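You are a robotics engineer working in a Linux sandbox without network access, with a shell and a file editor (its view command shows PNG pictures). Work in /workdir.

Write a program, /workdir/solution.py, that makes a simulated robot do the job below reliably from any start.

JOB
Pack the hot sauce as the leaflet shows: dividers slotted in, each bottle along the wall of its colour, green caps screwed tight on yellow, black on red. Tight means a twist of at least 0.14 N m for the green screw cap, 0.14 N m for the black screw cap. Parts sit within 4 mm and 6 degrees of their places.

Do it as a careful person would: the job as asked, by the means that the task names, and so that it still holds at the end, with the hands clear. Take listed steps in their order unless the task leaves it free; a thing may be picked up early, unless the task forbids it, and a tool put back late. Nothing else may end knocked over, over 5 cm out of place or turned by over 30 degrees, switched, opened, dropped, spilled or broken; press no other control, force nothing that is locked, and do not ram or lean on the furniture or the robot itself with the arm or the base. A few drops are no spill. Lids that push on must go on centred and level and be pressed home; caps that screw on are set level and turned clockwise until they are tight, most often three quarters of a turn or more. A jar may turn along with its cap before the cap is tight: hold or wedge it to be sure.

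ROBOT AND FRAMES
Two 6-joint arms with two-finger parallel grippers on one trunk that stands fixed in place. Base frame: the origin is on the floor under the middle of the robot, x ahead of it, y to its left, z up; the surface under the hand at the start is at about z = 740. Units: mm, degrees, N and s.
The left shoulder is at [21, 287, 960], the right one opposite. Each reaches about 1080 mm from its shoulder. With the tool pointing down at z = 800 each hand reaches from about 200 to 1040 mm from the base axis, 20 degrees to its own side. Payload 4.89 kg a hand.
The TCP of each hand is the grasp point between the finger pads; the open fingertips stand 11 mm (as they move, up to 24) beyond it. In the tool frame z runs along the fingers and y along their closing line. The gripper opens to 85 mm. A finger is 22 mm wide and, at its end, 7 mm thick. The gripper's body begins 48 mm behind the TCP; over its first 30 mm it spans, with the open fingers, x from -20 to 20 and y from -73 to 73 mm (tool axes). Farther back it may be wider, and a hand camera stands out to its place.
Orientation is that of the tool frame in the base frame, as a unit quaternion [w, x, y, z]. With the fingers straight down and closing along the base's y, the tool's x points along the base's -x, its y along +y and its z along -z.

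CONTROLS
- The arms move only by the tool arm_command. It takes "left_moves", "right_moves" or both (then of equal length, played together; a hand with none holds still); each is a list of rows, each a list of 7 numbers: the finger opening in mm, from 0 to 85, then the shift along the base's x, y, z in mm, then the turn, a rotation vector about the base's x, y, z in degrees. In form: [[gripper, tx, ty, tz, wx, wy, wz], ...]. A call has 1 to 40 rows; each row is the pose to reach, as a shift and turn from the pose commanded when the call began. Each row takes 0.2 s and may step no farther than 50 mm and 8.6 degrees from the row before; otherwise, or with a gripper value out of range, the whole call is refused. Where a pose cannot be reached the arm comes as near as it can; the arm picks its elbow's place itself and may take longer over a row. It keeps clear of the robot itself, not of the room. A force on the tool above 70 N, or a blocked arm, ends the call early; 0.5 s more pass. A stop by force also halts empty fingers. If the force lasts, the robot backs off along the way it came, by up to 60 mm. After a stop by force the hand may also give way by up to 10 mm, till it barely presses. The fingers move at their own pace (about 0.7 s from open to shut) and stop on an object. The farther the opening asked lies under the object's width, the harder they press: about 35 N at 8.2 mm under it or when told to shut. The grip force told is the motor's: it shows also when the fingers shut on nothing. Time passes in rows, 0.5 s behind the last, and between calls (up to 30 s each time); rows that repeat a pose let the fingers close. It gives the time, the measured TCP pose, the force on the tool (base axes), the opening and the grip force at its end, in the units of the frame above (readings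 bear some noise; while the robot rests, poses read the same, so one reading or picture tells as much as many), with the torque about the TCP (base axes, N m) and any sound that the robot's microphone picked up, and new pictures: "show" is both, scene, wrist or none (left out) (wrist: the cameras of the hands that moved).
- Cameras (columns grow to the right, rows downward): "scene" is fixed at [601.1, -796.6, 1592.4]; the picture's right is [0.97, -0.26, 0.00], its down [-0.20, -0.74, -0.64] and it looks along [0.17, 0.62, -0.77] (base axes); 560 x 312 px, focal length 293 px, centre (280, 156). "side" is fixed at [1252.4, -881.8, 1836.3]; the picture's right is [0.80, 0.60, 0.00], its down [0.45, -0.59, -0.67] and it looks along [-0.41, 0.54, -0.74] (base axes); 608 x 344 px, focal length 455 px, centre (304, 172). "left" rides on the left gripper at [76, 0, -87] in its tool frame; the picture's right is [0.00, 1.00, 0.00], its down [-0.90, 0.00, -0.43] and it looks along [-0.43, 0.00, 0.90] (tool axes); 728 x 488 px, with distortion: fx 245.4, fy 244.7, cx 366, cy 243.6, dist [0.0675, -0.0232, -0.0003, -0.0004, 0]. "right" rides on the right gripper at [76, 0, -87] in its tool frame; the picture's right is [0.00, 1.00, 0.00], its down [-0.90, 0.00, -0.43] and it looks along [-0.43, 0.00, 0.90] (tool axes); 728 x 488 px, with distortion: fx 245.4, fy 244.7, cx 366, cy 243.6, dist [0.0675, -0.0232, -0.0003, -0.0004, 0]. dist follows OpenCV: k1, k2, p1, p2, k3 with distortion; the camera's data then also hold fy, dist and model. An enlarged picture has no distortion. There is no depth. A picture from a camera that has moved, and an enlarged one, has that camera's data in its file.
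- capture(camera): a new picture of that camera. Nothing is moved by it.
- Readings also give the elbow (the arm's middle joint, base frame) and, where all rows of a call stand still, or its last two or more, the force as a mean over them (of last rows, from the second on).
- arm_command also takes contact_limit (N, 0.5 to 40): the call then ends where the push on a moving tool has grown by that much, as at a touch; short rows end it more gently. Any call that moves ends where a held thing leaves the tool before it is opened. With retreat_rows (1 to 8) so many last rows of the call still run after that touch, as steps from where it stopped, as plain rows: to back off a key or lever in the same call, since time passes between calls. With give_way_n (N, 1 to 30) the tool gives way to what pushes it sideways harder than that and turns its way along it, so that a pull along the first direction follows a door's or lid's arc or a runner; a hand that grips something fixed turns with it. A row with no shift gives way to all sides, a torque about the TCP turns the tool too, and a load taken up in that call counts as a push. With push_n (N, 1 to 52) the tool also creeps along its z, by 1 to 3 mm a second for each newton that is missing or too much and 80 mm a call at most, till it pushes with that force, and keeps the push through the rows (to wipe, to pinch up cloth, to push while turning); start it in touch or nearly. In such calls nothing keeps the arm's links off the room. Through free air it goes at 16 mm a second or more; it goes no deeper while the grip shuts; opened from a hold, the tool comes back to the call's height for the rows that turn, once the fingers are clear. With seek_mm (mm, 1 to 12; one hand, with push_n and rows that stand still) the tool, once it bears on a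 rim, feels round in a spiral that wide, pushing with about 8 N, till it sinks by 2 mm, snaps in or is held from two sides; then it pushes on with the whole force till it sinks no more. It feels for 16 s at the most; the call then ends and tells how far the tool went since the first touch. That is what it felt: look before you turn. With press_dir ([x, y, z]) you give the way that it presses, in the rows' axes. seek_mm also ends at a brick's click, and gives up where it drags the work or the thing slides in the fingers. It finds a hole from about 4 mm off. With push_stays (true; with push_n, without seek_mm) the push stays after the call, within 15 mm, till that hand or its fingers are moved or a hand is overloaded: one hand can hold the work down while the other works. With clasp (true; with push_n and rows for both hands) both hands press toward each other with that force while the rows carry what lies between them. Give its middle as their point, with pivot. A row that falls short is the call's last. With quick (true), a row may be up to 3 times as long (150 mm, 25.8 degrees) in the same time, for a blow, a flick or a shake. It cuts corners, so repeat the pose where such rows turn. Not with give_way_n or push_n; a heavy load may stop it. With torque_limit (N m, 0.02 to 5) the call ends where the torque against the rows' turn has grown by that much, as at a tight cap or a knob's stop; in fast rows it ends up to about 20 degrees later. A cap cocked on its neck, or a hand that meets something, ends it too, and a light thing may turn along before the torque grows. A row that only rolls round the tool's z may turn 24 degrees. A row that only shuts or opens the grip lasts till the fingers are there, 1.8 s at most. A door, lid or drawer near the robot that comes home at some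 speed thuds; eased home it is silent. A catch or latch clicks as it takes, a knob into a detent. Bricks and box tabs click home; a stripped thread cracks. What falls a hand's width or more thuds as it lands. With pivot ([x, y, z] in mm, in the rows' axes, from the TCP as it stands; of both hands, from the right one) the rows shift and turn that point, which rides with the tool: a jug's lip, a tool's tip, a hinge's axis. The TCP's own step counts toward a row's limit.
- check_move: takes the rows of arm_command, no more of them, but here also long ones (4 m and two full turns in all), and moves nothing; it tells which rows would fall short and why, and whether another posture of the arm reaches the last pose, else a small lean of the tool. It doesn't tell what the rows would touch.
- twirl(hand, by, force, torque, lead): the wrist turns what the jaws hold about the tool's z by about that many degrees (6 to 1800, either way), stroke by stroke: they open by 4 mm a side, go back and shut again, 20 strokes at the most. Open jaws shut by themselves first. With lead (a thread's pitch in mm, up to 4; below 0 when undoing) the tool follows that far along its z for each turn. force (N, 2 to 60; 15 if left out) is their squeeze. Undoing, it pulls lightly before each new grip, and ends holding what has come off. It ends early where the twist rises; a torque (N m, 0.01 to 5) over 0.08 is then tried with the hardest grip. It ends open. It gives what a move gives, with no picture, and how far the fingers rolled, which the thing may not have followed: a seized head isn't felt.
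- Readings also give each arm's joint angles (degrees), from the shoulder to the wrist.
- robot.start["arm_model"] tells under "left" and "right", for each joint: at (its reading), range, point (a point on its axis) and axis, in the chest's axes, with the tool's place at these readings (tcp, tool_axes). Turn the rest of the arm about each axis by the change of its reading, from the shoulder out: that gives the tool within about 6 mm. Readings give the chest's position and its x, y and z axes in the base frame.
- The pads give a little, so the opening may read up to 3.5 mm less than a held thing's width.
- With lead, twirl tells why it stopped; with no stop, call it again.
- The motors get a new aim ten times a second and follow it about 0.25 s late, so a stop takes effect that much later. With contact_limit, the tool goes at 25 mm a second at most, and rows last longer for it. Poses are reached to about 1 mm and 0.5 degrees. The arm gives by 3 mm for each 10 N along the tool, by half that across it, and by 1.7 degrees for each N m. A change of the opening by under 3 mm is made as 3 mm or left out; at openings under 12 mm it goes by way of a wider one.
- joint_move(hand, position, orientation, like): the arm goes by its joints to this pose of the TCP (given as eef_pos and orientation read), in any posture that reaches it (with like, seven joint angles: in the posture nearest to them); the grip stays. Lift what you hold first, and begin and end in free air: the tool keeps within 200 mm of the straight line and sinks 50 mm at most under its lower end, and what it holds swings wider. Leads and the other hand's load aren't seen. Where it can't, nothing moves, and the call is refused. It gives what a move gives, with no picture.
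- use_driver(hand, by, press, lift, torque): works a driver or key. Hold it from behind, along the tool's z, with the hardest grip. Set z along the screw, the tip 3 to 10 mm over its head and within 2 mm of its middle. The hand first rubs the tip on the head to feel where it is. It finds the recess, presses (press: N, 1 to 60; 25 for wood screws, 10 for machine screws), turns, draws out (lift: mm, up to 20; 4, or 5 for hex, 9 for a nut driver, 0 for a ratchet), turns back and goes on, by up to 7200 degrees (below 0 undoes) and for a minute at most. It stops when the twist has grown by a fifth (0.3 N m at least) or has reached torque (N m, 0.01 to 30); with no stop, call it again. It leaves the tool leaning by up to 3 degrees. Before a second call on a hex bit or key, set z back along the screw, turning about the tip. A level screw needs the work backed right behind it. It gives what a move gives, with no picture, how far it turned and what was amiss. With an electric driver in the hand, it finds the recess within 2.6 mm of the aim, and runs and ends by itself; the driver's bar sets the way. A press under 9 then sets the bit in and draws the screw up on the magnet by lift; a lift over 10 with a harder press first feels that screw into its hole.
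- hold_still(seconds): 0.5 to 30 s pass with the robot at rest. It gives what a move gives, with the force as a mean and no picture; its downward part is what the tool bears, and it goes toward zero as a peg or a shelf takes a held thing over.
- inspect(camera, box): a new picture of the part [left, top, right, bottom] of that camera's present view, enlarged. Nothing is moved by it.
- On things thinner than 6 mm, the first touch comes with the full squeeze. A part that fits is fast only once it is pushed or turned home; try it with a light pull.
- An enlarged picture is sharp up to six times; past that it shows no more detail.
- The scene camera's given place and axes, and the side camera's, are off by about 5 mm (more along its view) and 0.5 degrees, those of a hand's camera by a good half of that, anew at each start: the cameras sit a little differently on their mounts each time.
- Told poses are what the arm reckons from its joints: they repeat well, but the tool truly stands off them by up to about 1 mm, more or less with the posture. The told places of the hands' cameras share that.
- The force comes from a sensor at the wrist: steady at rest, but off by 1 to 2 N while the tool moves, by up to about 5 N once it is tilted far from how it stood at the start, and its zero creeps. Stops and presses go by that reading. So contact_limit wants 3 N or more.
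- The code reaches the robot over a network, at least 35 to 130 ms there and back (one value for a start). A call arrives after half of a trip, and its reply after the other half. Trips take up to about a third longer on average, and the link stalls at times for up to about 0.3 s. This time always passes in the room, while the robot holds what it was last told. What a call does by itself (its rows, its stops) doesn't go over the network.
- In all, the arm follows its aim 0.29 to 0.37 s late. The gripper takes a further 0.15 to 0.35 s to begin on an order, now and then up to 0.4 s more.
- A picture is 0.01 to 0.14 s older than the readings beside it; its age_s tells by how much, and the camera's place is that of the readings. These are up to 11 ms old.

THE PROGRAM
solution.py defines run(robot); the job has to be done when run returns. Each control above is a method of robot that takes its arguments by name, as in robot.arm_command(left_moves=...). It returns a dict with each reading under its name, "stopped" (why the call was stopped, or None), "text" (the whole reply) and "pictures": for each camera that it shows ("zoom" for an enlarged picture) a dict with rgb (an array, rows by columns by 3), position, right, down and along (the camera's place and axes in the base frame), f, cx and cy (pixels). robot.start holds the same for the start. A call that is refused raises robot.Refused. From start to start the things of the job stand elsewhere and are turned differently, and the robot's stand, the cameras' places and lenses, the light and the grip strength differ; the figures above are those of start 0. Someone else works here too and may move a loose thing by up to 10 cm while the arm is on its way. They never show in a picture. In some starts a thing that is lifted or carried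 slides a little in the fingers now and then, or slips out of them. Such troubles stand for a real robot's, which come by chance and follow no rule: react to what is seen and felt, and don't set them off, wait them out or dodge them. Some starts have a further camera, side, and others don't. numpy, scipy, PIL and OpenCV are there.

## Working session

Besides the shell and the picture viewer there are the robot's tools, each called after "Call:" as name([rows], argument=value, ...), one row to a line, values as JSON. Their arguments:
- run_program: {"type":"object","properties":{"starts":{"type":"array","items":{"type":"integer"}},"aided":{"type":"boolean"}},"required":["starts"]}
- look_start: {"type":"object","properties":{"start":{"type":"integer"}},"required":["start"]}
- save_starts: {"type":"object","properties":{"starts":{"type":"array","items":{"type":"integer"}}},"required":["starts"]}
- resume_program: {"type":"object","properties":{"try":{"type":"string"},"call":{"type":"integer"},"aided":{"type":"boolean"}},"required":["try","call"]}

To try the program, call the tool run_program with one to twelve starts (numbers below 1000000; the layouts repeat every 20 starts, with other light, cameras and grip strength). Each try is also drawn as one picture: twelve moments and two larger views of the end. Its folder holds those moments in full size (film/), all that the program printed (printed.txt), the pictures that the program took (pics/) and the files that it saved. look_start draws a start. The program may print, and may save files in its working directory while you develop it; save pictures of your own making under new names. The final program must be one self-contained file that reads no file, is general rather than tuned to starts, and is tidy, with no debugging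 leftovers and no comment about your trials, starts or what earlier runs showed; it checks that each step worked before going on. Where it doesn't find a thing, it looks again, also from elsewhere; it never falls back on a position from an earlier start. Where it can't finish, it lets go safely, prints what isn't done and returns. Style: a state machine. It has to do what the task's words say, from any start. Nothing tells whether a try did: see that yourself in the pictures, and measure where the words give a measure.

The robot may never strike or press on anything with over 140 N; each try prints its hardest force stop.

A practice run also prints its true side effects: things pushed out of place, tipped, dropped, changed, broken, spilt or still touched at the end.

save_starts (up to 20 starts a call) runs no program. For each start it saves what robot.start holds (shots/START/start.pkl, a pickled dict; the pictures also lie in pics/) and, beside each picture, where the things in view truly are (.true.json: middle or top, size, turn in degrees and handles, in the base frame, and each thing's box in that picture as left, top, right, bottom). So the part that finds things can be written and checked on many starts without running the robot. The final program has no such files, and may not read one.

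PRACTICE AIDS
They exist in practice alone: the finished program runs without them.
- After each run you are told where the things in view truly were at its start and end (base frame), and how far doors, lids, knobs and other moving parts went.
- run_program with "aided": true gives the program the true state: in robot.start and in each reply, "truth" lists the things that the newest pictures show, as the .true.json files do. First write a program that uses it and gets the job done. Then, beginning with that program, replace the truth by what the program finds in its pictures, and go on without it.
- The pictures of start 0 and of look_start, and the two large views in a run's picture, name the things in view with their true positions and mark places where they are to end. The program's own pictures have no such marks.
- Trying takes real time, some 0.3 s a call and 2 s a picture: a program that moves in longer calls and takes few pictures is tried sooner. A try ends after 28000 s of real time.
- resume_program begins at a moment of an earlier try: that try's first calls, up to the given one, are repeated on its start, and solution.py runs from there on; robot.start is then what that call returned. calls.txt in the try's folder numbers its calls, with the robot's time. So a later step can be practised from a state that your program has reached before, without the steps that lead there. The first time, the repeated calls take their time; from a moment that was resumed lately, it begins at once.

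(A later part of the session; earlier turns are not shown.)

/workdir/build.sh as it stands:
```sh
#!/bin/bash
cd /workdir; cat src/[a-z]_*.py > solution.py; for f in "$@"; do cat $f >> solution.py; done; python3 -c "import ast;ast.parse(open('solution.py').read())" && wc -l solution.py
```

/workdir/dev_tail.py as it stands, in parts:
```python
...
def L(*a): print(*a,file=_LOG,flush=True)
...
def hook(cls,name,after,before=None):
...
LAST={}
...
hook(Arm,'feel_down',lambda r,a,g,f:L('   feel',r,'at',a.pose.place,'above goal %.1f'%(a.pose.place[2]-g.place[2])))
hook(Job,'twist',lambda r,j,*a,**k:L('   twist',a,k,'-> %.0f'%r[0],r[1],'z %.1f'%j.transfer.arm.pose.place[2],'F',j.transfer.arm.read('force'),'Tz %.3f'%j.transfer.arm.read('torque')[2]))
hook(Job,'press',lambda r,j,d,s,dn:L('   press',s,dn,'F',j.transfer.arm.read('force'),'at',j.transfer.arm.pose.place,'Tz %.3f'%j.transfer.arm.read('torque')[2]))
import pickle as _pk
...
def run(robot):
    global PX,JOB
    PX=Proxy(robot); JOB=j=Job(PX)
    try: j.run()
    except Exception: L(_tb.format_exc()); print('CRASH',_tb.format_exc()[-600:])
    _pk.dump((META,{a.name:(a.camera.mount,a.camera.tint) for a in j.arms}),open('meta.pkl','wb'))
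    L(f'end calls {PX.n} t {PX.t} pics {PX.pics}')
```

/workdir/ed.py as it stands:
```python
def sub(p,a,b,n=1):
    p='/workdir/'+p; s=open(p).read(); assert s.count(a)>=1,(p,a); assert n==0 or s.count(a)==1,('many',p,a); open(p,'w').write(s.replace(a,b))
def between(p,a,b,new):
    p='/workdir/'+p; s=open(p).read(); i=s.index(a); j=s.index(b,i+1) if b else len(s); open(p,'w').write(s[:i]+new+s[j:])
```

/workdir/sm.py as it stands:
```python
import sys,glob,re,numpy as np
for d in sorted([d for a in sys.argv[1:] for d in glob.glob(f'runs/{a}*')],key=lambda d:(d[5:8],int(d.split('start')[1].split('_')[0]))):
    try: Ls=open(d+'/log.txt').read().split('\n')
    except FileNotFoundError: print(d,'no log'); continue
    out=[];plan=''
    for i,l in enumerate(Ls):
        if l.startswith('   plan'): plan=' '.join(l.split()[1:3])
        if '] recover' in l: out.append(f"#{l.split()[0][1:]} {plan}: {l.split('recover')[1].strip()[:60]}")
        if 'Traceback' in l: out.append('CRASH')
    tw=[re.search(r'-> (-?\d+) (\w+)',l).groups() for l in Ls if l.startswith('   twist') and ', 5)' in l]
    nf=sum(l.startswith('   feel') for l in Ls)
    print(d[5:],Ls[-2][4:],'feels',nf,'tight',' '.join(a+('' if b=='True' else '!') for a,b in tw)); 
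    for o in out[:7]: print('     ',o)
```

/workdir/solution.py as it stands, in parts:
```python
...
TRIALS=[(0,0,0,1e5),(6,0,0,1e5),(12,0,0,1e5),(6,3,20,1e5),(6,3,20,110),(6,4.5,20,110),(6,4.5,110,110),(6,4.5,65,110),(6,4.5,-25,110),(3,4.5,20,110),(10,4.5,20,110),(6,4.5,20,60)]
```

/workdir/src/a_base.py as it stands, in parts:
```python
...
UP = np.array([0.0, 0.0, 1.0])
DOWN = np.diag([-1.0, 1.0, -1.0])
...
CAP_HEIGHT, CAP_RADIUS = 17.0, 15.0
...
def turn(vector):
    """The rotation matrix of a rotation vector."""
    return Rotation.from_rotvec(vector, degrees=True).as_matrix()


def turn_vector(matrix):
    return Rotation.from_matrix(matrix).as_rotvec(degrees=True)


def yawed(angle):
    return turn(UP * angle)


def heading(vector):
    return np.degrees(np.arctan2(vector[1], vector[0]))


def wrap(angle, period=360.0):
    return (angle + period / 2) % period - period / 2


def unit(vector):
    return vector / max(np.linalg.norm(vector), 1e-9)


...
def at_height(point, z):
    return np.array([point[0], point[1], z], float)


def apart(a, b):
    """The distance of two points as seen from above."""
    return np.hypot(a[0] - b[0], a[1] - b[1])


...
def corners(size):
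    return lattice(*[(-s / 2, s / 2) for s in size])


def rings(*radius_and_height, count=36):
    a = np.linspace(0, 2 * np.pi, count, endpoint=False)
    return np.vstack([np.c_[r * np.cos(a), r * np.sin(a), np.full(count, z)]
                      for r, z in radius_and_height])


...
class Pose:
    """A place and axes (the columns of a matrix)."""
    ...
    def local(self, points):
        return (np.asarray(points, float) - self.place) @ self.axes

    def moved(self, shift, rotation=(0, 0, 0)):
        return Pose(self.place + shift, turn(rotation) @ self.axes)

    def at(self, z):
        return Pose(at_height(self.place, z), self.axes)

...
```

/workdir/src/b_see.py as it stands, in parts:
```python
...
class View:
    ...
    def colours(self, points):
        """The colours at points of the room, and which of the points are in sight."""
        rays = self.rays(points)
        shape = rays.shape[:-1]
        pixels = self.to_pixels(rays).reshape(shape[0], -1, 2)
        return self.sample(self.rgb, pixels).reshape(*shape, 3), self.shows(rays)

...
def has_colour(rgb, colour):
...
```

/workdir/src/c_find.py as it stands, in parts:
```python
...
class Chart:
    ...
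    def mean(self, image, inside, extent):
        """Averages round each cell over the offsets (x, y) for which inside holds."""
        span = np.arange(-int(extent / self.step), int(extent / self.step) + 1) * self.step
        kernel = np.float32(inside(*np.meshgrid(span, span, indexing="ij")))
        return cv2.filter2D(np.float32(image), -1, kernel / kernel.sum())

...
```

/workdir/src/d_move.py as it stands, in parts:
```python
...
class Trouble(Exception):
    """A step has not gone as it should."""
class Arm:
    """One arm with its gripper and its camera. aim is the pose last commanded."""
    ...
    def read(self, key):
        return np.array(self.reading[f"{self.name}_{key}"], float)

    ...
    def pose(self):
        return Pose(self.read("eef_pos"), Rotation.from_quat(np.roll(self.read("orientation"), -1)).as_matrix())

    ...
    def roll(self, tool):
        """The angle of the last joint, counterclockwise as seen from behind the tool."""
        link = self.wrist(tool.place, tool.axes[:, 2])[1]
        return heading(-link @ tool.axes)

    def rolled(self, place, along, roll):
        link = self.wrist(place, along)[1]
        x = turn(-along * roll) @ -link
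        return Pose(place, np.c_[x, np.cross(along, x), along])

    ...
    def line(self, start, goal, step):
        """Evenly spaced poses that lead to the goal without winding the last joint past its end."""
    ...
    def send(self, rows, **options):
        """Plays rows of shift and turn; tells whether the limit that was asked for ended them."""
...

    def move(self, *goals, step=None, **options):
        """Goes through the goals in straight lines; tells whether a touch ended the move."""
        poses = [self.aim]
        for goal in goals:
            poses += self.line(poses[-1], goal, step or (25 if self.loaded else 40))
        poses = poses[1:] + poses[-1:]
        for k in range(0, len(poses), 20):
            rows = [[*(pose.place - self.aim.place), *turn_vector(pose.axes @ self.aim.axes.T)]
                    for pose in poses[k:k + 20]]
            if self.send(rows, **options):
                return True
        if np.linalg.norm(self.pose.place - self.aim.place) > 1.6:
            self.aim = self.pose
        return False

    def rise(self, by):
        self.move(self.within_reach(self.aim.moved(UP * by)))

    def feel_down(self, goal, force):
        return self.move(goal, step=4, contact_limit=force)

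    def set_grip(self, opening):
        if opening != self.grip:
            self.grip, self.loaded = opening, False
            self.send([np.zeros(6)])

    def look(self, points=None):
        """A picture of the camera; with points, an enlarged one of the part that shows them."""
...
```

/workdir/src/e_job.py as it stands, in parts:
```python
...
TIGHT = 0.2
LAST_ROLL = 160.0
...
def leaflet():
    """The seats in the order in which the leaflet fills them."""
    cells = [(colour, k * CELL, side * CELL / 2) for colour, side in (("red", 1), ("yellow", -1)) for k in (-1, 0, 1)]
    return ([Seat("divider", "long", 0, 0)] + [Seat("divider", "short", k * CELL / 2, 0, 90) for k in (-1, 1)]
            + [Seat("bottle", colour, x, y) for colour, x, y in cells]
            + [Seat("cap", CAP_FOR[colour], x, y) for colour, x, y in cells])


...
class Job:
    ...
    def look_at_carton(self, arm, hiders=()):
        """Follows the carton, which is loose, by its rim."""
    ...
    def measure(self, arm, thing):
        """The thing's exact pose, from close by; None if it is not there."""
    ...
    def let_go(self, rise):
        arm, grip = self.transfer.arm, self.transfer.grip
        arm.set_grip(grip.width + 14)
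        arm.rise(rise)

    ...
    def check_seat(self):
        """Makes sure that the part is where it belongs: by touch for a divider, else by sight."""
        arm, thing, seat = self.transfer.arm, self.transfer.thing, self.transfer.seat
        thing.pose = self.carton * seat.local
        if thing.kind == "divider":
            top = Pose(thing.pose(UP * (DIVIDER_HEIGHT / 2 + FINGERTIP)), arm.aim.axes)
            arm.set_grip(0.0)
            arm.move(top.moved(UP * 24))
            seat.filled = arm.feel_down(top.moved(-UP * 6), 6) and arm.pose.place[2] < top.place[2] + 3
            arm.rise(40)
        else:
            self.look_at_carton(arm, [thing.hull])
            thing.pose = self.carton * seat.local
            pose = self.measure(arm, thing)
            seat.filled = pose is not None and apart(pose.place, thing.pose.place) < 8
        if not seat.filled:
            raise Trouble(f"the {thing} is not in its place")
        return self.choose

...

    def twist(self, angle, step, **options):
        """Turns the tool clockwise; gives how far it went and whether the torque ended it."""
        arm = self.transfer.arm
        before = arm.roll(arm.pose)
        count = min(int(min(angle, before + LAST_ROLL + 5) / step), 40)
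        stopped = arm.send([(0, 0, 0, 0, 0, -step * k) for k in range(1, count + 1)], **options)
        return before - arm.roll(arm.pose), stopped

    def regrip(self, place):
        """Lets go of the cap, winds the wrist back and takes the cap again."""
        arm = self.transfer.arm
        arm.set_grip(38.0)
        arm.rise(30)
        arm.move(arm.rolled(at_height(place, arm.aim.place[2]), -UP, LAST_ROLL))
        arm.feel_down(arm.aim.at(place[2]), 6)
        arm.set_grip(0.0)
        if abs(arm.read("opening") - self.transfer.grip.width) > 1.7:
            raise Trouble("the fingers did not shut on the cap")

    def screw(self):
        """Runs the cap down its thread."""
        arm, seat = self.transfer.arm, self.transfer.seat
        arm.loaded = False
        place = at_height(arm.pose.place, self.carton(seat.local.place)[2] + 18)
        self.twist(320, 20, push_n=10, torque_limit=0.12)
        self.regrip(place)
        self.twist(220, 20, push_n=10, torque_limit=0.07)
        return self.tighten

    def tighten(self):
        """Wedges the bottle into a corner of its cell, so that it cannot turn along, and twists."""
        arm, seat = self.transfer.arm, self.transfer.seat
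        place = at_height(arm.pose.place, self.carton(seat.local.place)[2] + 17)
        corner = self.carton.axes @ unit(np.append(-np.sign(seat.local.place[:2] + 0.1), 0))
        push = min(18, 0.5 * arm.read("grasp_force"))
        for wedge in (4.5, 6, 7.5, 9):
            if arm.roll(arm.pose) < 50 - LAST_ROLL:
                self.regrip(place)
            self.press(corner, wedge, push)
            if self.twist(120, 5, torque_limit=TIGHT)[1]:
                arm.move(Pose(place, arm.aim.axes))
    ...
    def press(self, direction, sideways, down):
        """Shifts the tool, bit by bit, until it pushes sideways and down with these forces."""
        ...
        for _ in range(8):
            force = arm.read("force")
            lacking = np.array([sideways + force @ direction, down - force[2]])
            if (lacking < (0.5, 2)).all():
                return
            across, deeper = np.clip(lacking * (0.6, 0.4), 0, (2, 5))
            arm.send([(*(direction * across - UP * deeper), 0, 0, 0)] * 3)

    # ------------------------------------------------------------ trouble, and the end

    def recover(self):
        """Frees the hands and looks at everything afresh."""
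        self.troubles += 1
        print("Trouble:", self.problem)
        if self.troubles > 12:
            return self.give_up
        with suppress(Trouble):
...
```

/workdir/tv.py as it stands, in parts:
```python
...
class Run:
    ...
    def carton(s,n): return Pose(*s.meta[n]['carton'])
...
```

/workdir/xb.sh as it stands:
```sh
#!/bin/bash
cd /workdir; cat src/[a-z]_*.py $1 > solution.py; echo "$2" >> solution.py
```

Call:
resume_program(try="016_start7", call=222, aided=true)

```text
start 7: the program ran to its end; ended at 773 s after 272 calls; force stops 0; side effects: sauce cap5 is still touched; picture: runs/017_start7/film.png
truly, at the start (base frame, mm): sauce carton middle [716.0, 70.0, 777.0], turned -113.0 degrees; long divider middle [807.0, 350.0, 776.0], turned -90.0 degrees; short divider middle [765.0, 350.0, 776.0], turned -90.0 degrees; short divider middle [723.0, 350.0, 776.0], turned -90.0 degrees; yellow sauce bottle middle [500.0, -131.0, 810.0], turned 5.0 degrees; yellow sauce bottle middle [624.0, -362.0, 810.0], turned 161.0 degrees; yellow sauce bottle middle [804.0, -402.0, 810.0], turned -84.0 degrees; red sauce bottle middle [720.0, -150.0, 810.0], turned 129.0 degrees; red sauce bottle middle [541.0, -57.0, 810.0], turned 90.0 degrees; red sauce bottle middle [625.0, -146.0, 810.0], turned 161.0 degrees; green screw cap middle [612.0, 374.0, 748.0], turned -76.0 degrees; green screw cap middle [551.0, -272.0, 748.0], turned 3.0 degrees; green screw cap middle [845.0, 227.0, 748.0], turned -83.0 degrees; black screw cap middle [508.0, 421.0, 748.0], turned -89.0 degrees; black screw cap middle [535.0, 130.0, 748.0], turned -96.0 degrees; black screw cap middle [542.0, 46.0, 748.0], turned -107.0 degrees
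truly, at the end (base frame, mm): sauce carton middle [717.0, 70.0, 777.0], turned -115.0 degrees; long divider middle [717.0, 70.0, 779.0], turned -115.0 degrees; short divider middle [727.0, 94.0, 779.0], turned 155.0 degrees; short divider middle [706.0, 47.0, 779.0], turned 155.0 degrees; yellow sauce bottle middle [715.0, 127.0, 817.0], turned 25.0 degrees; yellow sauce bottle middle [693.0, 81.0, 817.0], turned -164.0 degrees; yellow sauce bottle middle [672.0, 34.0, 817.0], turned -49.0 degrees; red sauce bottle middle [740.0, 59.0, 817.0], turned 134.0 degrees; red sauce bottle middle [759.0, 104.0, 818.0], turned -4.0 degrees; red sauce bottle middle [718.0, 14.0, 817.0], turned 166.0 degrees; green screw cap middle [612.0, 374.0, 748.0], turned -76.0 degrees; green screw cap middle [551.0, -272.0, 748.0], turned 3.0 degrees; green screw cap middle [845.0, 227.0, 748.0], turned -83.0 degrees; black screw cap middle [508.0, 421.0, 748.0], turned -89.0 degrees; black screw cap middle [535.0, 130.0, 748.0], turned -96.0 degrees; black screw cap middle [753.0, 101.0, 883.0], turned 137.0 degrees
P0 W0 r0 d100000.0 a45: 0.01(-0.4,-0.1,0) 0.01(-0.4,-0.2,0) 0.00(-0.2,-0.2,0) 0.01(-0.4,-0.1,0) cap -40 bot -40 rel 159 tilt 0 0 carton [0. 0.]
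P6 W0 r0 d100000.0 a45: -0.01(-0.3,0.2,6) 0.01(-0.3,0.4,6) 0.02(-0.4,-0.2,5) 0.02(0.4,0.1,5) cap -40 bot -40 rel 159 tilt 0 0 carton [0. 0.]
P12 W0 r0 d100000.0 a45: 0.04(-1.2,-0.7,11) 0.02(-1.2,-0.5,11) 0.00(0.1,-0.6,10) 0.00(-0.9,-0.2,11) cap -39 bot -38 rel 158 tilt 0 0 carton [1. 0.]
P6 W3 r20 d100000.0 a45: 0.03(2.3,0.2,6) 0.03(2.3,-0.0,6) 0.02(2.1,0.3,6) 0.02(1.8,-0.0,6) cap -40 bot -40 rel 158 tilt 0 0 carton [-1.  0.]
P6 W3 r20 d110 a45: 0.06(0.7,0.8,6) 0.05(0.9,1.0,7) 0.03(0.1,0.3,6) 0.04(0.9,1.3,7) cap -40 bot -29 rel 147 tilt 6 6 carton [-1. -1.]
P6 W4.5 r20 d110 a45: 0.00(0.2,-0.5,6) 0.02(0.0,-0.2,6) 0.02(-0.4,0.3,7) 0.01(-0.2,0.4,6) cap -40 bot -39 rel 147 tilt 5 5 carton [1. 1.]
P6 W4.5 r110 d110 a45: 0.04(2.6,0.2,7) 0.02(2.5,0.9,5) 0.02(1.8,-0.1,5) 0.01(1.3,-1.4,5) cap -39 bot -39 rel 147 tilt 5 4 carton [-1.  0.]
P6 W4.5 r65 d110 a45: 0.03(1.6,-1.2,6) 0.01(0.4,-1.3,7) 0.03(1.0,-1.3,7) 0.03(0.1,-1.4,7) cap -40 bot -40 rel 147 tilt 5 6 carton [0. 0.]
P6 W4.5 r-25 d110 a45: 0.11(1.8,-0.4,5) 0.02(0.5,-0.1,5) 0.04(1.9,0.0,7) -0.01(1.6,-1.1,6) cap -39 bot -34 rel 142 tilt 6 6 carton [0. 0.]
P3 W4.5 r20 d110 a45: 0.02(0.5,0.5,4) 0.02(0.0,0.3,4) 0.01(0.5,0.4,4) 0.04(-0.0,0.9,4) cap -39 bot -39 rel 141 tilt 6 6 carton [1. 1.]
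P10 W4.5 r20 d110 a45: 0.04(1.0,0.3,10) 0.06(0.7,0.2,10) 0.05(-0.9,0.7,10) 0.07(0.1,1.0,10) cap -40 bot -40 rel 141 tilt 5 6 carton [0. 0.]
P6 W4.5 r20 d60 a45: -0.01(-0.0,1.4,5) 0.04(0.3,1.1,5) 0.02(1.4,1.6,5) 0.02(1.2,1.5,5) cap -38 bot -38 rel 141 tilt 5 5 carton [0. 0.]
```

```bash
cd /workdir && grep -n "tighten" runs/016_start1/log.txt | head -3; cat > x_tight.py <<'EOF'

np.set_printoptions(suppress=True, precision=1, linewidth=200)
def run(robot):
    h='left' if robot.start['left_eef_pos'][2]<920 else 'right'
    st=dict(robot.start); st['pictures']={h:robot.capture(camera=h)['pictures'][h]}
    class R:
        start=st
        def __getattr__(s,k): return getattr(robot,k)
    a=Arm(R(),h); a.grip=0.0
    def truth():
        T=robot.capture(camera='scene')['truth']; p=a.pose.place
        n=lambda k:min([t for t in T if k in t['name']],key=lambda t:apart(t['centre'],p))
        return n('cap'),n('bottle'),n('carton')
    def still(): a.send([np.zeros(6)]*3)
    def trial(P,W,roll,ang,limits,step=5,each=False):
        a.set_grip(38.0); a.rise(30); c,b,k=truth(); C=Pose(k['centre'],yawed(k['yaw'])); loc=C.local(b['centre'])
        a.move(a.rolled(at_height(c['centre'],a.aim.place[2]),-UP,60))
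        sg=-np.sign(loc[:2]+0.1); d=C.axes@np.array([sg[0]*np.cos(np.radians(ang)),sg[1]*np.sin(np.radians(ang)),0])
        yaw=heading(d)+roll; opts=[Pose(a.aim.place,yawed(yaw-90+k)@DOWN) for k in (0,180)]
        a.move(min(opts,key=lambda p:abs(a.roll(p)-70))); a.move(a.aim.at(899),step=10); still(); F0=a.read('force'); a.set_grip(0.0); still(); o=[]; home=a.pose.place
        for lim in limits:
            for _ in range(10):
                F=a.read('force')-F0; lack=np.array([W+F@d,P-F[2]])
                if (lack<(0.4,1)).all(): break
                s,dz=np.clip(lack*(0.6,0.35),0,(2,5)); a.send([(*(d*s-UP*dz),0,0,0)]*3)
            r0=a.roll(a.pose); off=apart(a.pose.place,home); hit=a.send([(0,0,0,0,0,-step*k) for k in range(1,int(45/step)+1)],torque_limit=lim)
            o.append(f"{lim}{'' if hit else '!'}:{r0-a.roll(a.pose):.0f}")
            if each: c1,b1,k1=truth(); o[-1]+='(rel %.0f)'%wrap(c1['yaw']-b1['yaw'])+str([l for l in a.reading['text'].split('\n') if 'heard' in l] or '')
            if not hit or a.roll(a.pose)<-110: break
        c1,b1,k1=truth()
        print(f'P{P} W{W} r{roll} a{ang} s{step}:',*o,'bot %.0f'%wrap(b1['yaw']-b['yaw']),'rel %.0f>%.0f'%(wrap(c['yaw']-b['yaw']),wrap(c1['yaw']-b1['yaw'])),'tilt',b1['tilt'],'off %.1f z %.1f'%(off,a.pose.place[2]),'carton',np.array(k1['centre'][:2])-k['centre'][:2])
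    for t in TRIALS: trial(*t)
EOF
./xb.sh x_tight.py "TRIALS=[(22,5,20,45,(.06,.08,.1,.12,.14,.17,.2),2,True),(25,5,20,45,(.2,.25,.3,.35,.4,.45),2,True)]"
```

```text
169:[222 t397 p57 cpu21] tighten 
193:[260 t468 p62 cpu21] tighten 
217:[297 t535 p67 cpu22] tighten 
```

Call:
resume_program(try="016_start1", call=222, aided=true)

```text
start 1: the program ran to its end; ended at 543 s after 109 calls; force stops 0; side effects: sauce cap4 is still touched; picture: runs/018_start1/film.png
truly, at the start (base frame, mm): sauce carton middle [680.0, -54.0, 777.0], turned -98.0 degrees; long divider middle [757.0, 300.0, 776.0], turned -90.0 degrees; short divider middle [715.0, 300.0, 776.0], turned -90.0 degrees; short divider middle [673.0, 300.0, 776.0], turned -90.0 degrees; yellow sauce bottle middle [761.0, -420.0, 810.0], turned -45.0 degrees; yellow sauce bottle middle [451.0, -190.0, 810.0], turned -172.0 degrees; yellow sauce bottle middle [789.0, -203.0, 810.0], turned 4.0 degrees; red sauce bottle middle [893.0, -288.0, 810.0], turned -126.0 degrees; red sauce bottle middle [534.0, -230.0, 810.0], turned 50.0 degrees; red sauce bottle middle [789.0, -308.0, 810.0], turned 128.0 degrees; green screw cap middle [454.0, 51.0, 748.0], turned -88.0 degrees; green screw cap middle [681.0, -507.0, 748.0], turned 58.0 degrees; green screw cap middle [513.0, 153.0, 748.0], turned 160.0 degrees; black screw cap middle [604.0, 271.0, 748.0], turned -107.0 degrees; black screw cap middle [699.0, -221.0, 748.0], turned -90.0 degrees; black screw cap middle [548.0, 267.0, 748.0], turned -96.0 degrees
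truly, at the end (base frame, mm): sauce carton middle [668.0, -70.0, 777.0], turned -99.0 degrees; long divider middle [667.0, -70.0, 779.0], turned 81.0 degrees; short divider middle [671.0, -45.0, 779.0], turned 171.0 degrees; short divider middle [664.0, -95.0, 779.0], turned 172.0 degrees; yellow sauce bottle middle [636.0, -116.0, 817.0], turned -8.0 degrees; yellow sauce bottle middle [642.0, -66.0, 817.0], turned -166.0 degrees; yellow sauce bottle middle [651.0, -14.0, 817.0], turned 26.0 degrees; red sauce bottle middle [686.0, -124.0, 817.0], turned -120.0 degrees; red sauce bottle middle [698.0, -26.0, 817.0], turned -27.0 degrees; red sauce bottle middle [693.0, -73.0, 817.0], turned 149.0 degrees; green screw cap middle [454.0, 51.0, 748.0], turned -88.0 degrees; green screw cap middle [681.0, -507.0, 748.0], turned 58.0 degrees; green screw cap middle [513.0, 153.0, 748.0], turned 160.0 degrees; black screw cap middle [604.0, 271.0, 748.0], turned -107.0 degrees; black screw cap middle [694.0, -25.0, 882.0], turned 128.0 degrees; black screw cap middle [548.0, 267.0, 748.0], turned -96.0 degrees
P22 W5 r20 a45 s2: 0.06:1(rel 175) 0.08:1(rel 174) 0.1:1(rel 172) 0.12:2(rel 171) 0.14:2(rel 170) 0.17:3(rel 168) 0.2:5(rel 166) bot -3 rel 177>166 tilt 5 off 19.8 z 900.2 carton [-5. -6.]
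P25 W5 r20 a45 s2: 0.2:12(rel 166) 0.25:23(rel 155) 0.3:21(rel 155) 0.35!:44(rel 155) bot -82 rel 166>155 tilt 3 off 20.8 z 897.5 carton [ -8. -10.]
```

```bash
cd /workdir
python3 - <<'EOF'
from ed import *
between('x_tight.py','    def trial','    for t in TRIALS','''    def trial(P,S,tilt,roll,ang,limits=(.1,.13,.16,.19,.22,.25),step=5):
        a.set_grip(38.0); a.rise(30); c,b,k=truth(); C=Pose(k['centre'],yawed(k['yaw'])); loc=C.local(b['centre'])
        cell=C(np.array([round(loc[0]/51)*51,np.sign(loc[1])*25.5,0]))
        a.move(a.rolled(at_height(c['centre'],a.aim.place[2]),-UP,60))
        sg=-np.sign(loc[:2]+0.1); d=C.axes@np.array([sg[0]*np.cos(np.radians(ang)),sg[1]*np.sin(np.radians(ang)),0])
        yaw=heading(d)+roll; opts=[Pose(a.aim.place,yawed(yaw-90+k)@DOWN) for k in (0,180)]
        a.move(min(opts,key=lambda p:abs(a.roll(p)-30))); a.move(a.aim.at(899),step=10); still(); F0=a.read('force'); a.set_grip(0.0); o=[]; ax=a.aim.axes
        home=Pose(at_height(cell,899),ax); a.move(home); T=turn(np.cross(UP,d)*tilt); F=None
        for lim in limits:
            a.move(Pose(home.place+d*S-UP*P/2,T@ax),step=5); a.aim=Pose(home.place+d*S-UP*P/2,T@ax) if 0 else a.aim
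            if F is None: F=a.read('force')-F0
            a.send([(*(home.place+d*S-UP*P/2-a.aim.place)*0,0,0,0)]) if 0 else 0
            r0=a.roll(a.pose); z=a.aim.axes[:,2]; hit=a.send([(0,0,0,*(z*step*k)) for k in range(1,int(40/step)+1)],torque_limit=lim)
            dr=r0-a.roll(a.pose); ax=yawed(-dr)@ax
            o.append(f"{lim}{'' if hit else '!'}:{dr:.0f}")
            if not hit or a.roll(a.pose)<-120: break
        c1,b1,k1=truth(); a.move(Pose(home.place,ax)); 
        print(f'P{P} S{S} t{tilt} r{roll} a{ang}: F {-F@d:.1f} {F[2]:.0f} |',*o,'bot %.0f'%wrap(b1['yaw']-b['yaw']),'rel %.0f>%.0f'%(wrap(c['yaw']-b['yaw']),wrap(c1['yaw']-b1['yaw'])),'tilt',b1['tilt'],'carton',np.array(k1['centre'][:2])-k['centre'][:2])
''')
s=open('x_tight.py').read()
s=s.replace("a.move(Pose(home.place+d*S-UP*P/2,T@ax),step=5); a.aim=Pose(home.place+d*S-UP*P/2,T@ax) if 0 else a.aim","ps=a.line(a.aim,Pose(home.place+d*S-UP*P/2,T@ax),5); a.send([[*(p.place-a.aim.place),*turn_vector(p.axes@a.aim.axes.T)] for p in ps+ps[-1:]])")
s=s.replace("            a.send([(*(home.place+d*S-UP*P/2-a.aim.place)*0,0,0,0)]) if 0 else 0\n","")
open('x_tight.py','w').write(s)
EOF
./xb.sh x_tight.py "TRIALS=[(14,0,0,20,45),(10,8,0,20,45),(10,12,0,20,45),(10,12,5,20,45),(10,12,9,20,45),(10,12,9,110,45),(10,6,9,20,45),(10,0,9,20,45),(10,0,9,110,45),(10,14,7,20,45),(14,14,7,20,45),(10,12,7,20,0),(10,12,7,20,90),(10,-8,0,20,45),(14,8,0,20,45),(14,8,0,110,45)]"
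```

```text
(no output)
```

Call:
resume_program(try="016_start7", call=222, aided=true)

```text
start 7: the program ran to its end; ended at 889 s after 307 calls; force stops 0; side effects: sauce cap5 is still touched; picture: runs/019_start7/film.png
truly, at the start (base frame, mm): sauce carton middle [716.0, 70.0, 777.0], turned -113.0 degrees; long divider middle [807.0, 350.0, 776.0], turned -90.0 degrees; short divider middle [765.0, 350.0, 776.0], turned -90.0 degrees; short divider middle [723.0, 350.0, 776.0], turned -90.0 degrees; yellow sauce bottle middle [500.0, -131.0, 810.0], turned 5.0 degrees; yellow sauce bottle middle [624.0, -362.0, 810.0], turned 161.0 degrees; yellow sauce bottle middle [804.0, -402.0, 810.0], turned -84.0 degrees; red sauce bottle middle [720.0, -150.0, 810.0], turned 129.0 degrees; red sauce bottle middle [541.0, -57.0, 810.0], turned 90.0 degrees; red sauce bottle middle [625.0, -146.0, 810.0], turned 161.0 degrees; green screw cap middle [612.0, 374.0, 748.0], turned -76.0 degrees; green screw cap middle [551.0, -272.0, 748.0], turned 3.0 degrees; green screw cap middle [845.0, 227.0, 748.0], turned -83.0 degrees; black screw cap middle [508.0, 421.0, 748.0], turned -89.0 degrees; black screw cap middle [535.0, 130.0, 748.0], turned -96.0 degrees; black screw cap middle [542.0, 46.0, 748.0], turned -107.0 degrees
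truly, at the end (base frame, mm): sauce carton middle [708.0, 68.0, 777.0], turned -116.0 degrees; long divider middle [708.0, 68.0, 779.0], turned -116.0 degrees; short divider middle [719.0, 91.0, 779.0], turned 154.0 degrees; short divider middle [697.0, 45.0, 779.0], turned 154.0 degrees; yellow sauce bottle middle [708.0, 125.0, 817.0], turned 23.0 degrees; yellow sauce bottle middle [685.0, 79.0, 817.0], turned -166.0 degrees; yellow sauce bottle middle [662.0, 33.0, 817.0], turned -50.0 degrees; red sauce bottle middle [731.0, 57.0, 817.0], turned 133.0 degrees; red sauce bottle middle [755.0, 103.0, 817.0], turned -168.0 degrees; red sauce bottle middle [708.0, 11.0, 817.0], turned 165.0 degrees; green screw cap middle [612.0, 374.0, 748.0], turned -76.0 degrees; green screw cap middle [551.0, -272.0, 748.0], turned 3.0 degrees; green screw cap middle [845.0, 227.0, 748.0], turned -83.0 degrees; black screw cap middle [508.0, 421.0, 748.0], turned -89.0 degrees; black screw cap middle [535.0, 130.0, 748.0], turned -96.0 degrees; black screw cap middle [755.0, 104.0, 882.0], turned -31.0 degrees
P14 S0 t0 r20 a45: F -0.7 13 | 0.1:8 0.13:9 0.16!:40 bot -53 rel 159>156 tilt 0 carton [0. 0.]
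P10 S8 t0 r20 a45: F 3.5 9 | 0.1:5 0.13:4 0.16!:40 bot -45 rel 156>152 tilt 2 carton [-1. -1.]
P10 S12 t0 r20 a45: F 10.1 9 | 0.1:2 0.13:5 0.16:6 0.19!:40 bot -48 rel 152>149 tilt 3 carton [-2. -1.]
P10 S12 t5 r20 a45: F 3.5 11 | 0.1:16 0.13:4 0.16:13 0.19!:39 bot -70 rel 150>148 tilt 3 carton [-1. -1.]
P10 S12 t9 r20 a45: F 1.3 8 | 0.1:20 0.13:39 0.16!:40 bot -94 rel 149>149 tilt 4 carton [0. 0.]
P10 S12 t9 r110 a45: F 3.3 8 | 0.1:3 0.13:9 0.16:26 0.19!:40 bot -74 rel 149>148 tilt 5 carton [-1.  0.]
P10 S6 t9 r20 a45: F -1.0 7 | 0.1!:40 bot -43 rel 149>149 tilt 2 carton [0. 0.]
P10 S0 t9 r20 a45: F -2.7 6 | 0.1:5 0.13!:40 bot -45 rel 149>148 tilt 0 carton [1. 0.]
P10 S0 t9 r110 a45: F -1.9 8 | 0.1:8 0.13:20 0.16:19 0.19:12 0.22!:39 bot -102 rel 148>148 tilt 1 carton [1. 1.]
P10 S14 t7 r20 a45: F 2.4 9 | 0.1:4 0.13:3 0.16!:39 bot -46 rel 148>148 tilt 6 carton [-1.  0.]
P14 S14 t7 r20 a45: F 4.2 12 | 0.1:2 0.13:2 0.16:7 0.19:7 0.22!:40 bot -53 rel 148>142 tilt 6 carton [0. 0.]
P10 S12 t7 r20 a0: F 2.6 9 | 0.1:2 0.13:2 0.16:9 0.19:5 0.22:20 0.25!:40 bot -73 rel 142>137 tilt 4 carton [-1. -1.]
P10 S12 t7 r20 a90: F 3.8 9 | 0.1:3 0.13:12 0.16:9 0.19:4 0.22:3 0.25!:40 bot -34 rel 137>137 tilt 5 carton [-3.  1.]
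P10 S-8 t0 r20 a45: F -8.9 9 | 0.1:1 0.13:3 0.16:11 0.19!:40 bot -55 rel 137>137 tilt 1 carton [3. 2.]
P14 S8 t0 r20 a45: F 3.3 12 | 0.1:7 0.13:6 0.16:23 0.19!:40 bot -75 rel 137>137 tilt 1 carton [-2. -1.]
P14 S8 t0 r110 a45: F 2.7 14 | 0.1:5 0.13:4 0.16:4 0.19:19 0.22!:40 bot -70 rel 137>137 tilt 2 carton [-2. -1.]
```

```bash
cd /workdir && python3 - <<'EOF'
from ed import *
sub('x_tight.py',"limits=(.1,.13,.16,.19,.22,.25),step=5):","limits=(.1,.13,.16,.19,.22,.25),step=5,each=False,sweep=40):")
sub('x_tight.py',"range(1,int(40/step)+1)","range(1,int(sweep/step)+1)")
sub('x_tight.py',"            if not hit or a.roll(a.pose)<-120: break","""            if each: c1,b1,k1=truth(); o[-1]+='(%.0f)'%wrap(c1['yaw']-b1['yaw'])+str([l for l in a.reading['text'].split('\\n') if 'heard' in l] or '')
            if (not hit and not each) or a.roll(a.pose)<-90: break""")
sub('x_tight.py',"    for t in TRIALS","    if PRE: a.send([(0,0,0,0,0,-20*k) for k in range(1,PRE+1)],push_n=10)\n    for t in TRIALS")
EOF
./xb.sh x_tight.py "PRE=7; TRIALS=[(18,12,5,20,0,(.04,.05,.06,.08,.1),1.5,True,45),(18,12,5,20,90,(.08,.11,.14,.17),1.5,True,45),(20,13,6,20,0,(.17,.2,.23,.26),1.5,True,45),(22,14,6,20,90,(.26,.3,.35,.4),1.5,True,45),(25,15,7,20,0,(.35,.4,.45,.5),1.5,True,45)]"
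```

```text
(no output)
```

Call:
resume_program(try="016_start1", call=221, aided=true)

```text
start 1: the program ran to its end; ended at 595 s after 120 calls; force stops 0; side effects: sauce cap4 is still touched; picture: runs/020_start1/film.png
truly, at the start (base frame, mm): sauce carton middle [680.0, -54.0, 777.0], turned -98.0 degrees; long divider middle [757.0, 300.0, 776.0], turned -90.0 degrees; short divider middle [715.0, 300.0, 776.0], turned -90.0 degrees; short divider middle [673.0, 300.0, 776.0], turned -90.0 degrees; yellow sauce bottle middle [761.0, -420.0, 810.0], turned -45.0 degrees; yellow sauce bottle middle [451.0, -190.0, 810.0], turned -172.0 degrees; yellow sauce bottle middle [789.0, -203.0, 810.0], turned 4.0 degrees; red sauce bottle middle [893.0, -288.0, 810.0], turned -126.0 degrees; red sauce bottle middle [534.0, -230.0, 810.0], turned 50.0 degrees; red sauce bottle middle [789.0, -308.0, 810.0], turned 128.0 degrees; green screw cap middle [454.0, 51.0, 748.0], turned -88.0 degrees; green screw cap middle [681.0, -507.0, 748.0], turned 58.0 degrees; green screw cap middle [513.0, 153.0, 748.0], turned 160.0 degrees; black screw cap middle [604.0, 271.0, 748.0], turned -107.0 degrees; black screw cap middle [699.0, -221.0, 748.0], turned -90.0 degrees; black screw cap middle [548.0, 267.0, 748.0], turned -96.0 degrees
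truly, at the end (base frame, mm): sauce carton middle [674.0, -60.0, 777.0], turned -102.0 degrees; long divider middle [673.0, -61.0, 779.0], turned 78.0 degrees; short divider middle [679.0, -35.0, 779.0], turned 167.0 degrees; short divider middle [668.0, -85.0, 779.0], turned 168.0 degrees; yellow sauce bottle middle [638.0, -104.0, 817.0], turned -12.0 degrees; yellow sauce bottle middle [648.0, -54.0, 817.0], turned -170.0 degrees; yellow sauce bottle middle [661.0, -4.0, 817.0], turned 22.0 degrees; red sauce bottle middle [688.0, -116.0, 817.0], turned -124.0 degrees; red sauce bottle middle [709.0, -15.0, 818.0], turned 177.0 degrees; red sauce bottle middle [699.0, -66.0, 817.0], turned 145.0 degrees; green screw cap middle [454.0, 51.0, 748.0], turned -88.0 degrees; green screw cap middle [681.0, -507.0, 748.0], turned 58.0 degrees; green screw cap middle [513.0, 153.0, 748.0], turned 160.0 degrees; black screw cap middle [604.0, 271.0, 748.0], turned -107.0 degrees; black screw cap middle [710.0, -12.0, 883.0], turned -28.0 degrees; black screw cap middle [548.0, 267.0, 748.0], turned -96.0 degrees
P18 S12 t5 r20 a0: F 4.5 17 | 0.04:5(-119) 0.05!:45(-159) 0.06:23(-179) 0.08:6(176) 0.1:2(174) bot -9 rel -115>174 tilt 4 carton [-1. -2.]
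P18 S12 t5 r20 a90: F 3.0 18 | 0.08:1(174) 0.11:4(172) 0.14:4(170) 0.17:14(167) bot -16 rel 174>167 tilt 4 carton [-1.  0.]
P20 S13 t6 r20 a0: F 8.0 18 | 0.17:1(167) 0.2:2(165) 0.23:8(162) 0.26:24(155) bot -22 rel 167>155 tilt 5 carton [-1. -2.]
P22 S14 t6 r20 a90: F 3.8 22 | 0.26:19(155) 0.3:3(155) 0.35!:45(155) 0.4!:45(155) bot -104 rel 155>155 tilt 4 carton [-3.  2.]
P25 S15 t7 r20 a0: F 8.3 23 | 0.35:3(155) 0.4:3(155) 0.45!:45(155) 0.5!:45(155) bot -94 rel 156>156 tilt 4 carton [-1. -4.]
```

```bash
cd /workdir
python3 - <<'EOF'
from ed import *
between('src/e_job.py','    def twist','    # ------------------------------------------------------------ trouble','''    def twist(self, angle, step, **options):
        """Turns the tool clockwise about its own axis; tells whether the torque ended the turn."""
        arm = self.transfer.arm
        count = int(min(angle, arm.roll(arm.aim) + LAST_ROLL + 2) / step)
        return arm.send([(0, 0, 0, *arm.aim.axes[:, 2] * step * k) for k in range(1, count + 1)], **options)

    def regrip(self, cap, roll):
        """Lets go of the cap, winds the wrist back and takes the cap again at this place."""
        arm, grip = self.transfer.arm, self.transfer.grip
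        arm.set_grip(42.0)
        arm.rise(25)
        tool = arm.rolled(cap + UP * grip.hold.place[2], -UP, roll)
        arm.move(tool.at(arm.aim.place[2]))
        blocked = arm.feel_down(tool, 6)
        arm.set_grip(0.0)
        if blocked or abs(arm.read("opening") - grip.width) > 1.7:
            raise Trouble("the fingers did not shut on the cap")

    def screw(self):
        """Runs the cap down its thread."""
        arm, seat = self.transfer.arm, self.transfer.seat
        arm.loaded = False
        cap = at_height(arm.pose(self.transfer.hold.place), self.carton(seat.local.place)[2])
        self.twist(320, 20, push_n=10, torque_limit=0.12)
        self.regrip(cap, LAST_ROLL)
        self.twist(200, 20, push_n=10, torque_limit=0.08)
        return self.tighten

    def tighten(self):
        """Presses the bottle down and leans it into its cell, so that it cannot turn along, and twists."""
        arm, seat = self.transfer.arm, self.transfer.seat
        inward = -np.sign(seat.local.place[:2] + 0.1)
        depth = min(9, 0.3 * arm.read("grasp_force"))
        for attempt, way in enumerate(((1, 0), (0, 1), (1, 1), (-1, 0), (0, 1), (1, 1))):
            cap = self.carton(seat.local.place)
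            if attempt:
                self.regrip(cap, 60)
            lean = self.carton.axes @ unit(np.append(inward * way, 0))
            upright = Pose(at_height(cap, arm.pose.place[2]), arm.aim.axes)
            arm.press(upright.moved(12 * lean - depth * UP, 7 * np.cross(UP, lean)))
            tight = self.twist(130, 5, torque_limit=TIGHT - 0.006 * attempt)
            arm.move(arm.rolled(upright.place, -UP, arm.roll(arm.aim)), step=5)
            self.let_go(50)
            self.look_at_carton(arm)
            if tight:
                return self.check_seat
        raise Trouble("the cap does not get tight")

''')
sub('src/d_move.py','''    def move(self, *goals''','''    def rows_to(self, poses):
        return [[*(pose.place - self.aim.place), *turn_vector(pose.axes @ self.aim.axes.T)] for pose in poses]

    def move(self, *goals''')
sub('src/d_move.py','''            rows = [[*(pose.place - self.aim.place), *turn_vector(pose.axes @ self.aim.axes.T)]
                    for pose in poses[k:k + 20]]
            if self.send(rows, **options):''','''            if self.send(self.rows_to(poses[k:k + 20]), **options):''')
sub('src/d_move.py','''    def rise(self''','''    def press(self, goal):
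        """Aims at a pose that contact keeps the tool from reaching."""
        self.send(self.rows_to(self.line(self.aim, goal, 4) + [goal]))

    def rise(self''')
sub('src/e_job.py','''        else:
            self.look_at_carton(arm, [thing.hull])
            thing.pose = self.carton * seat.local
            pose = self.measure(arm, thing)
            seat.filled = pose is not None and apart(pose.place, thing.pose.place) < 8
''','''        elif thing.kind == "bottle":
            pose = self.measure(arm, thing)
            seat.filled = pose is not None and apart(pose.place, thing.pose.place) < 8
        else:
            top = thing.pose(rings(*[(radius, CAP_HEIGHT / 2) for radius in (7, 9, 11)]))
            rgb, seen = arm.look(thing.pose(corners((64, 64, 20)))).colours(top)
            seat.filled = (has_colour(rgb, "green" if thing.sort == "green" else "grey") & seen).mean() > 0.7
''')
s=open('dev_tail.py').read()
s=s.replace("""'-> %.0f'%r[0],r[1],""","""'-> %.0f'%(LAST['roll']-j.transfer.arm.roll(j.transfer.arm.pose)),r,""").replace("""'Tz %.3f'%j.transfer.arm.read('torque')[2]))
hook(Job,'press',lambda r,j,d,s,dn:L('   press',s,dn,'F',j.transfer.arm.read('force'),'at',j.transfer.arm.pose.place,'Tz %.3f'%j.transfer.arm.read('torque')[2]))""","""'Tz %.3f'%j.transfer.arm.read('torque')[2]),lambda j,*a,**k:LAST.update(roll=j.transfer.arm.roll(j.transfer.arm.pose)))
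hook(Arm,'press',lambda r,a,g:L('   press F',a.read('force'),'at',a.pose.place,'Tz %.3f'%a.read('torque')[2]))
def evaluate():
    T=PX.r.capture(camera='scene').get('truth')
    if not T: return
    c=[t for t in T if 'carton' in t['name']][0]; C=Pose(c['centre'],yawed(c['yaw'])); o=[]; bad=0
    for s in leaflet():
        K=[t for t in T if s.sort in t['name'] and s.kind in t['name']]
        if not K: o.append('?'); continue
        t=min(K,key=lambda t:np.linalg.norm(C.local(t['centre'])-s.local.place)); e=C.local(t['centre'])-s.local.place
        o.append('%.1f,%.1f,%.1f'%tuple(e)+(' t%d'%t['tilt'] if t['tilt'] else '')); bad+=np.linalg.norm(e)>3.5
    L('EVAL bad',bad,'|'.join(o))""")
s=s.replace("    _pk.dump(","    evaluate()\n    _pk.dump(")
open('dev_tail.py','w').write(s)
s=open('sm.py').read().replace("    for o in out[:7]","    out=[l[:330] for l in Ls if l.startswith('EVAL') and (len(sys.argv)>2 and sys.argv[-1]=='v' or 'bad 0' not in l)]+out\n    for o in out[:7]"); open('sm.py','w').write(s)
EOF
./build.sh dev_tail.py
```

```text
1343 solution.py
```

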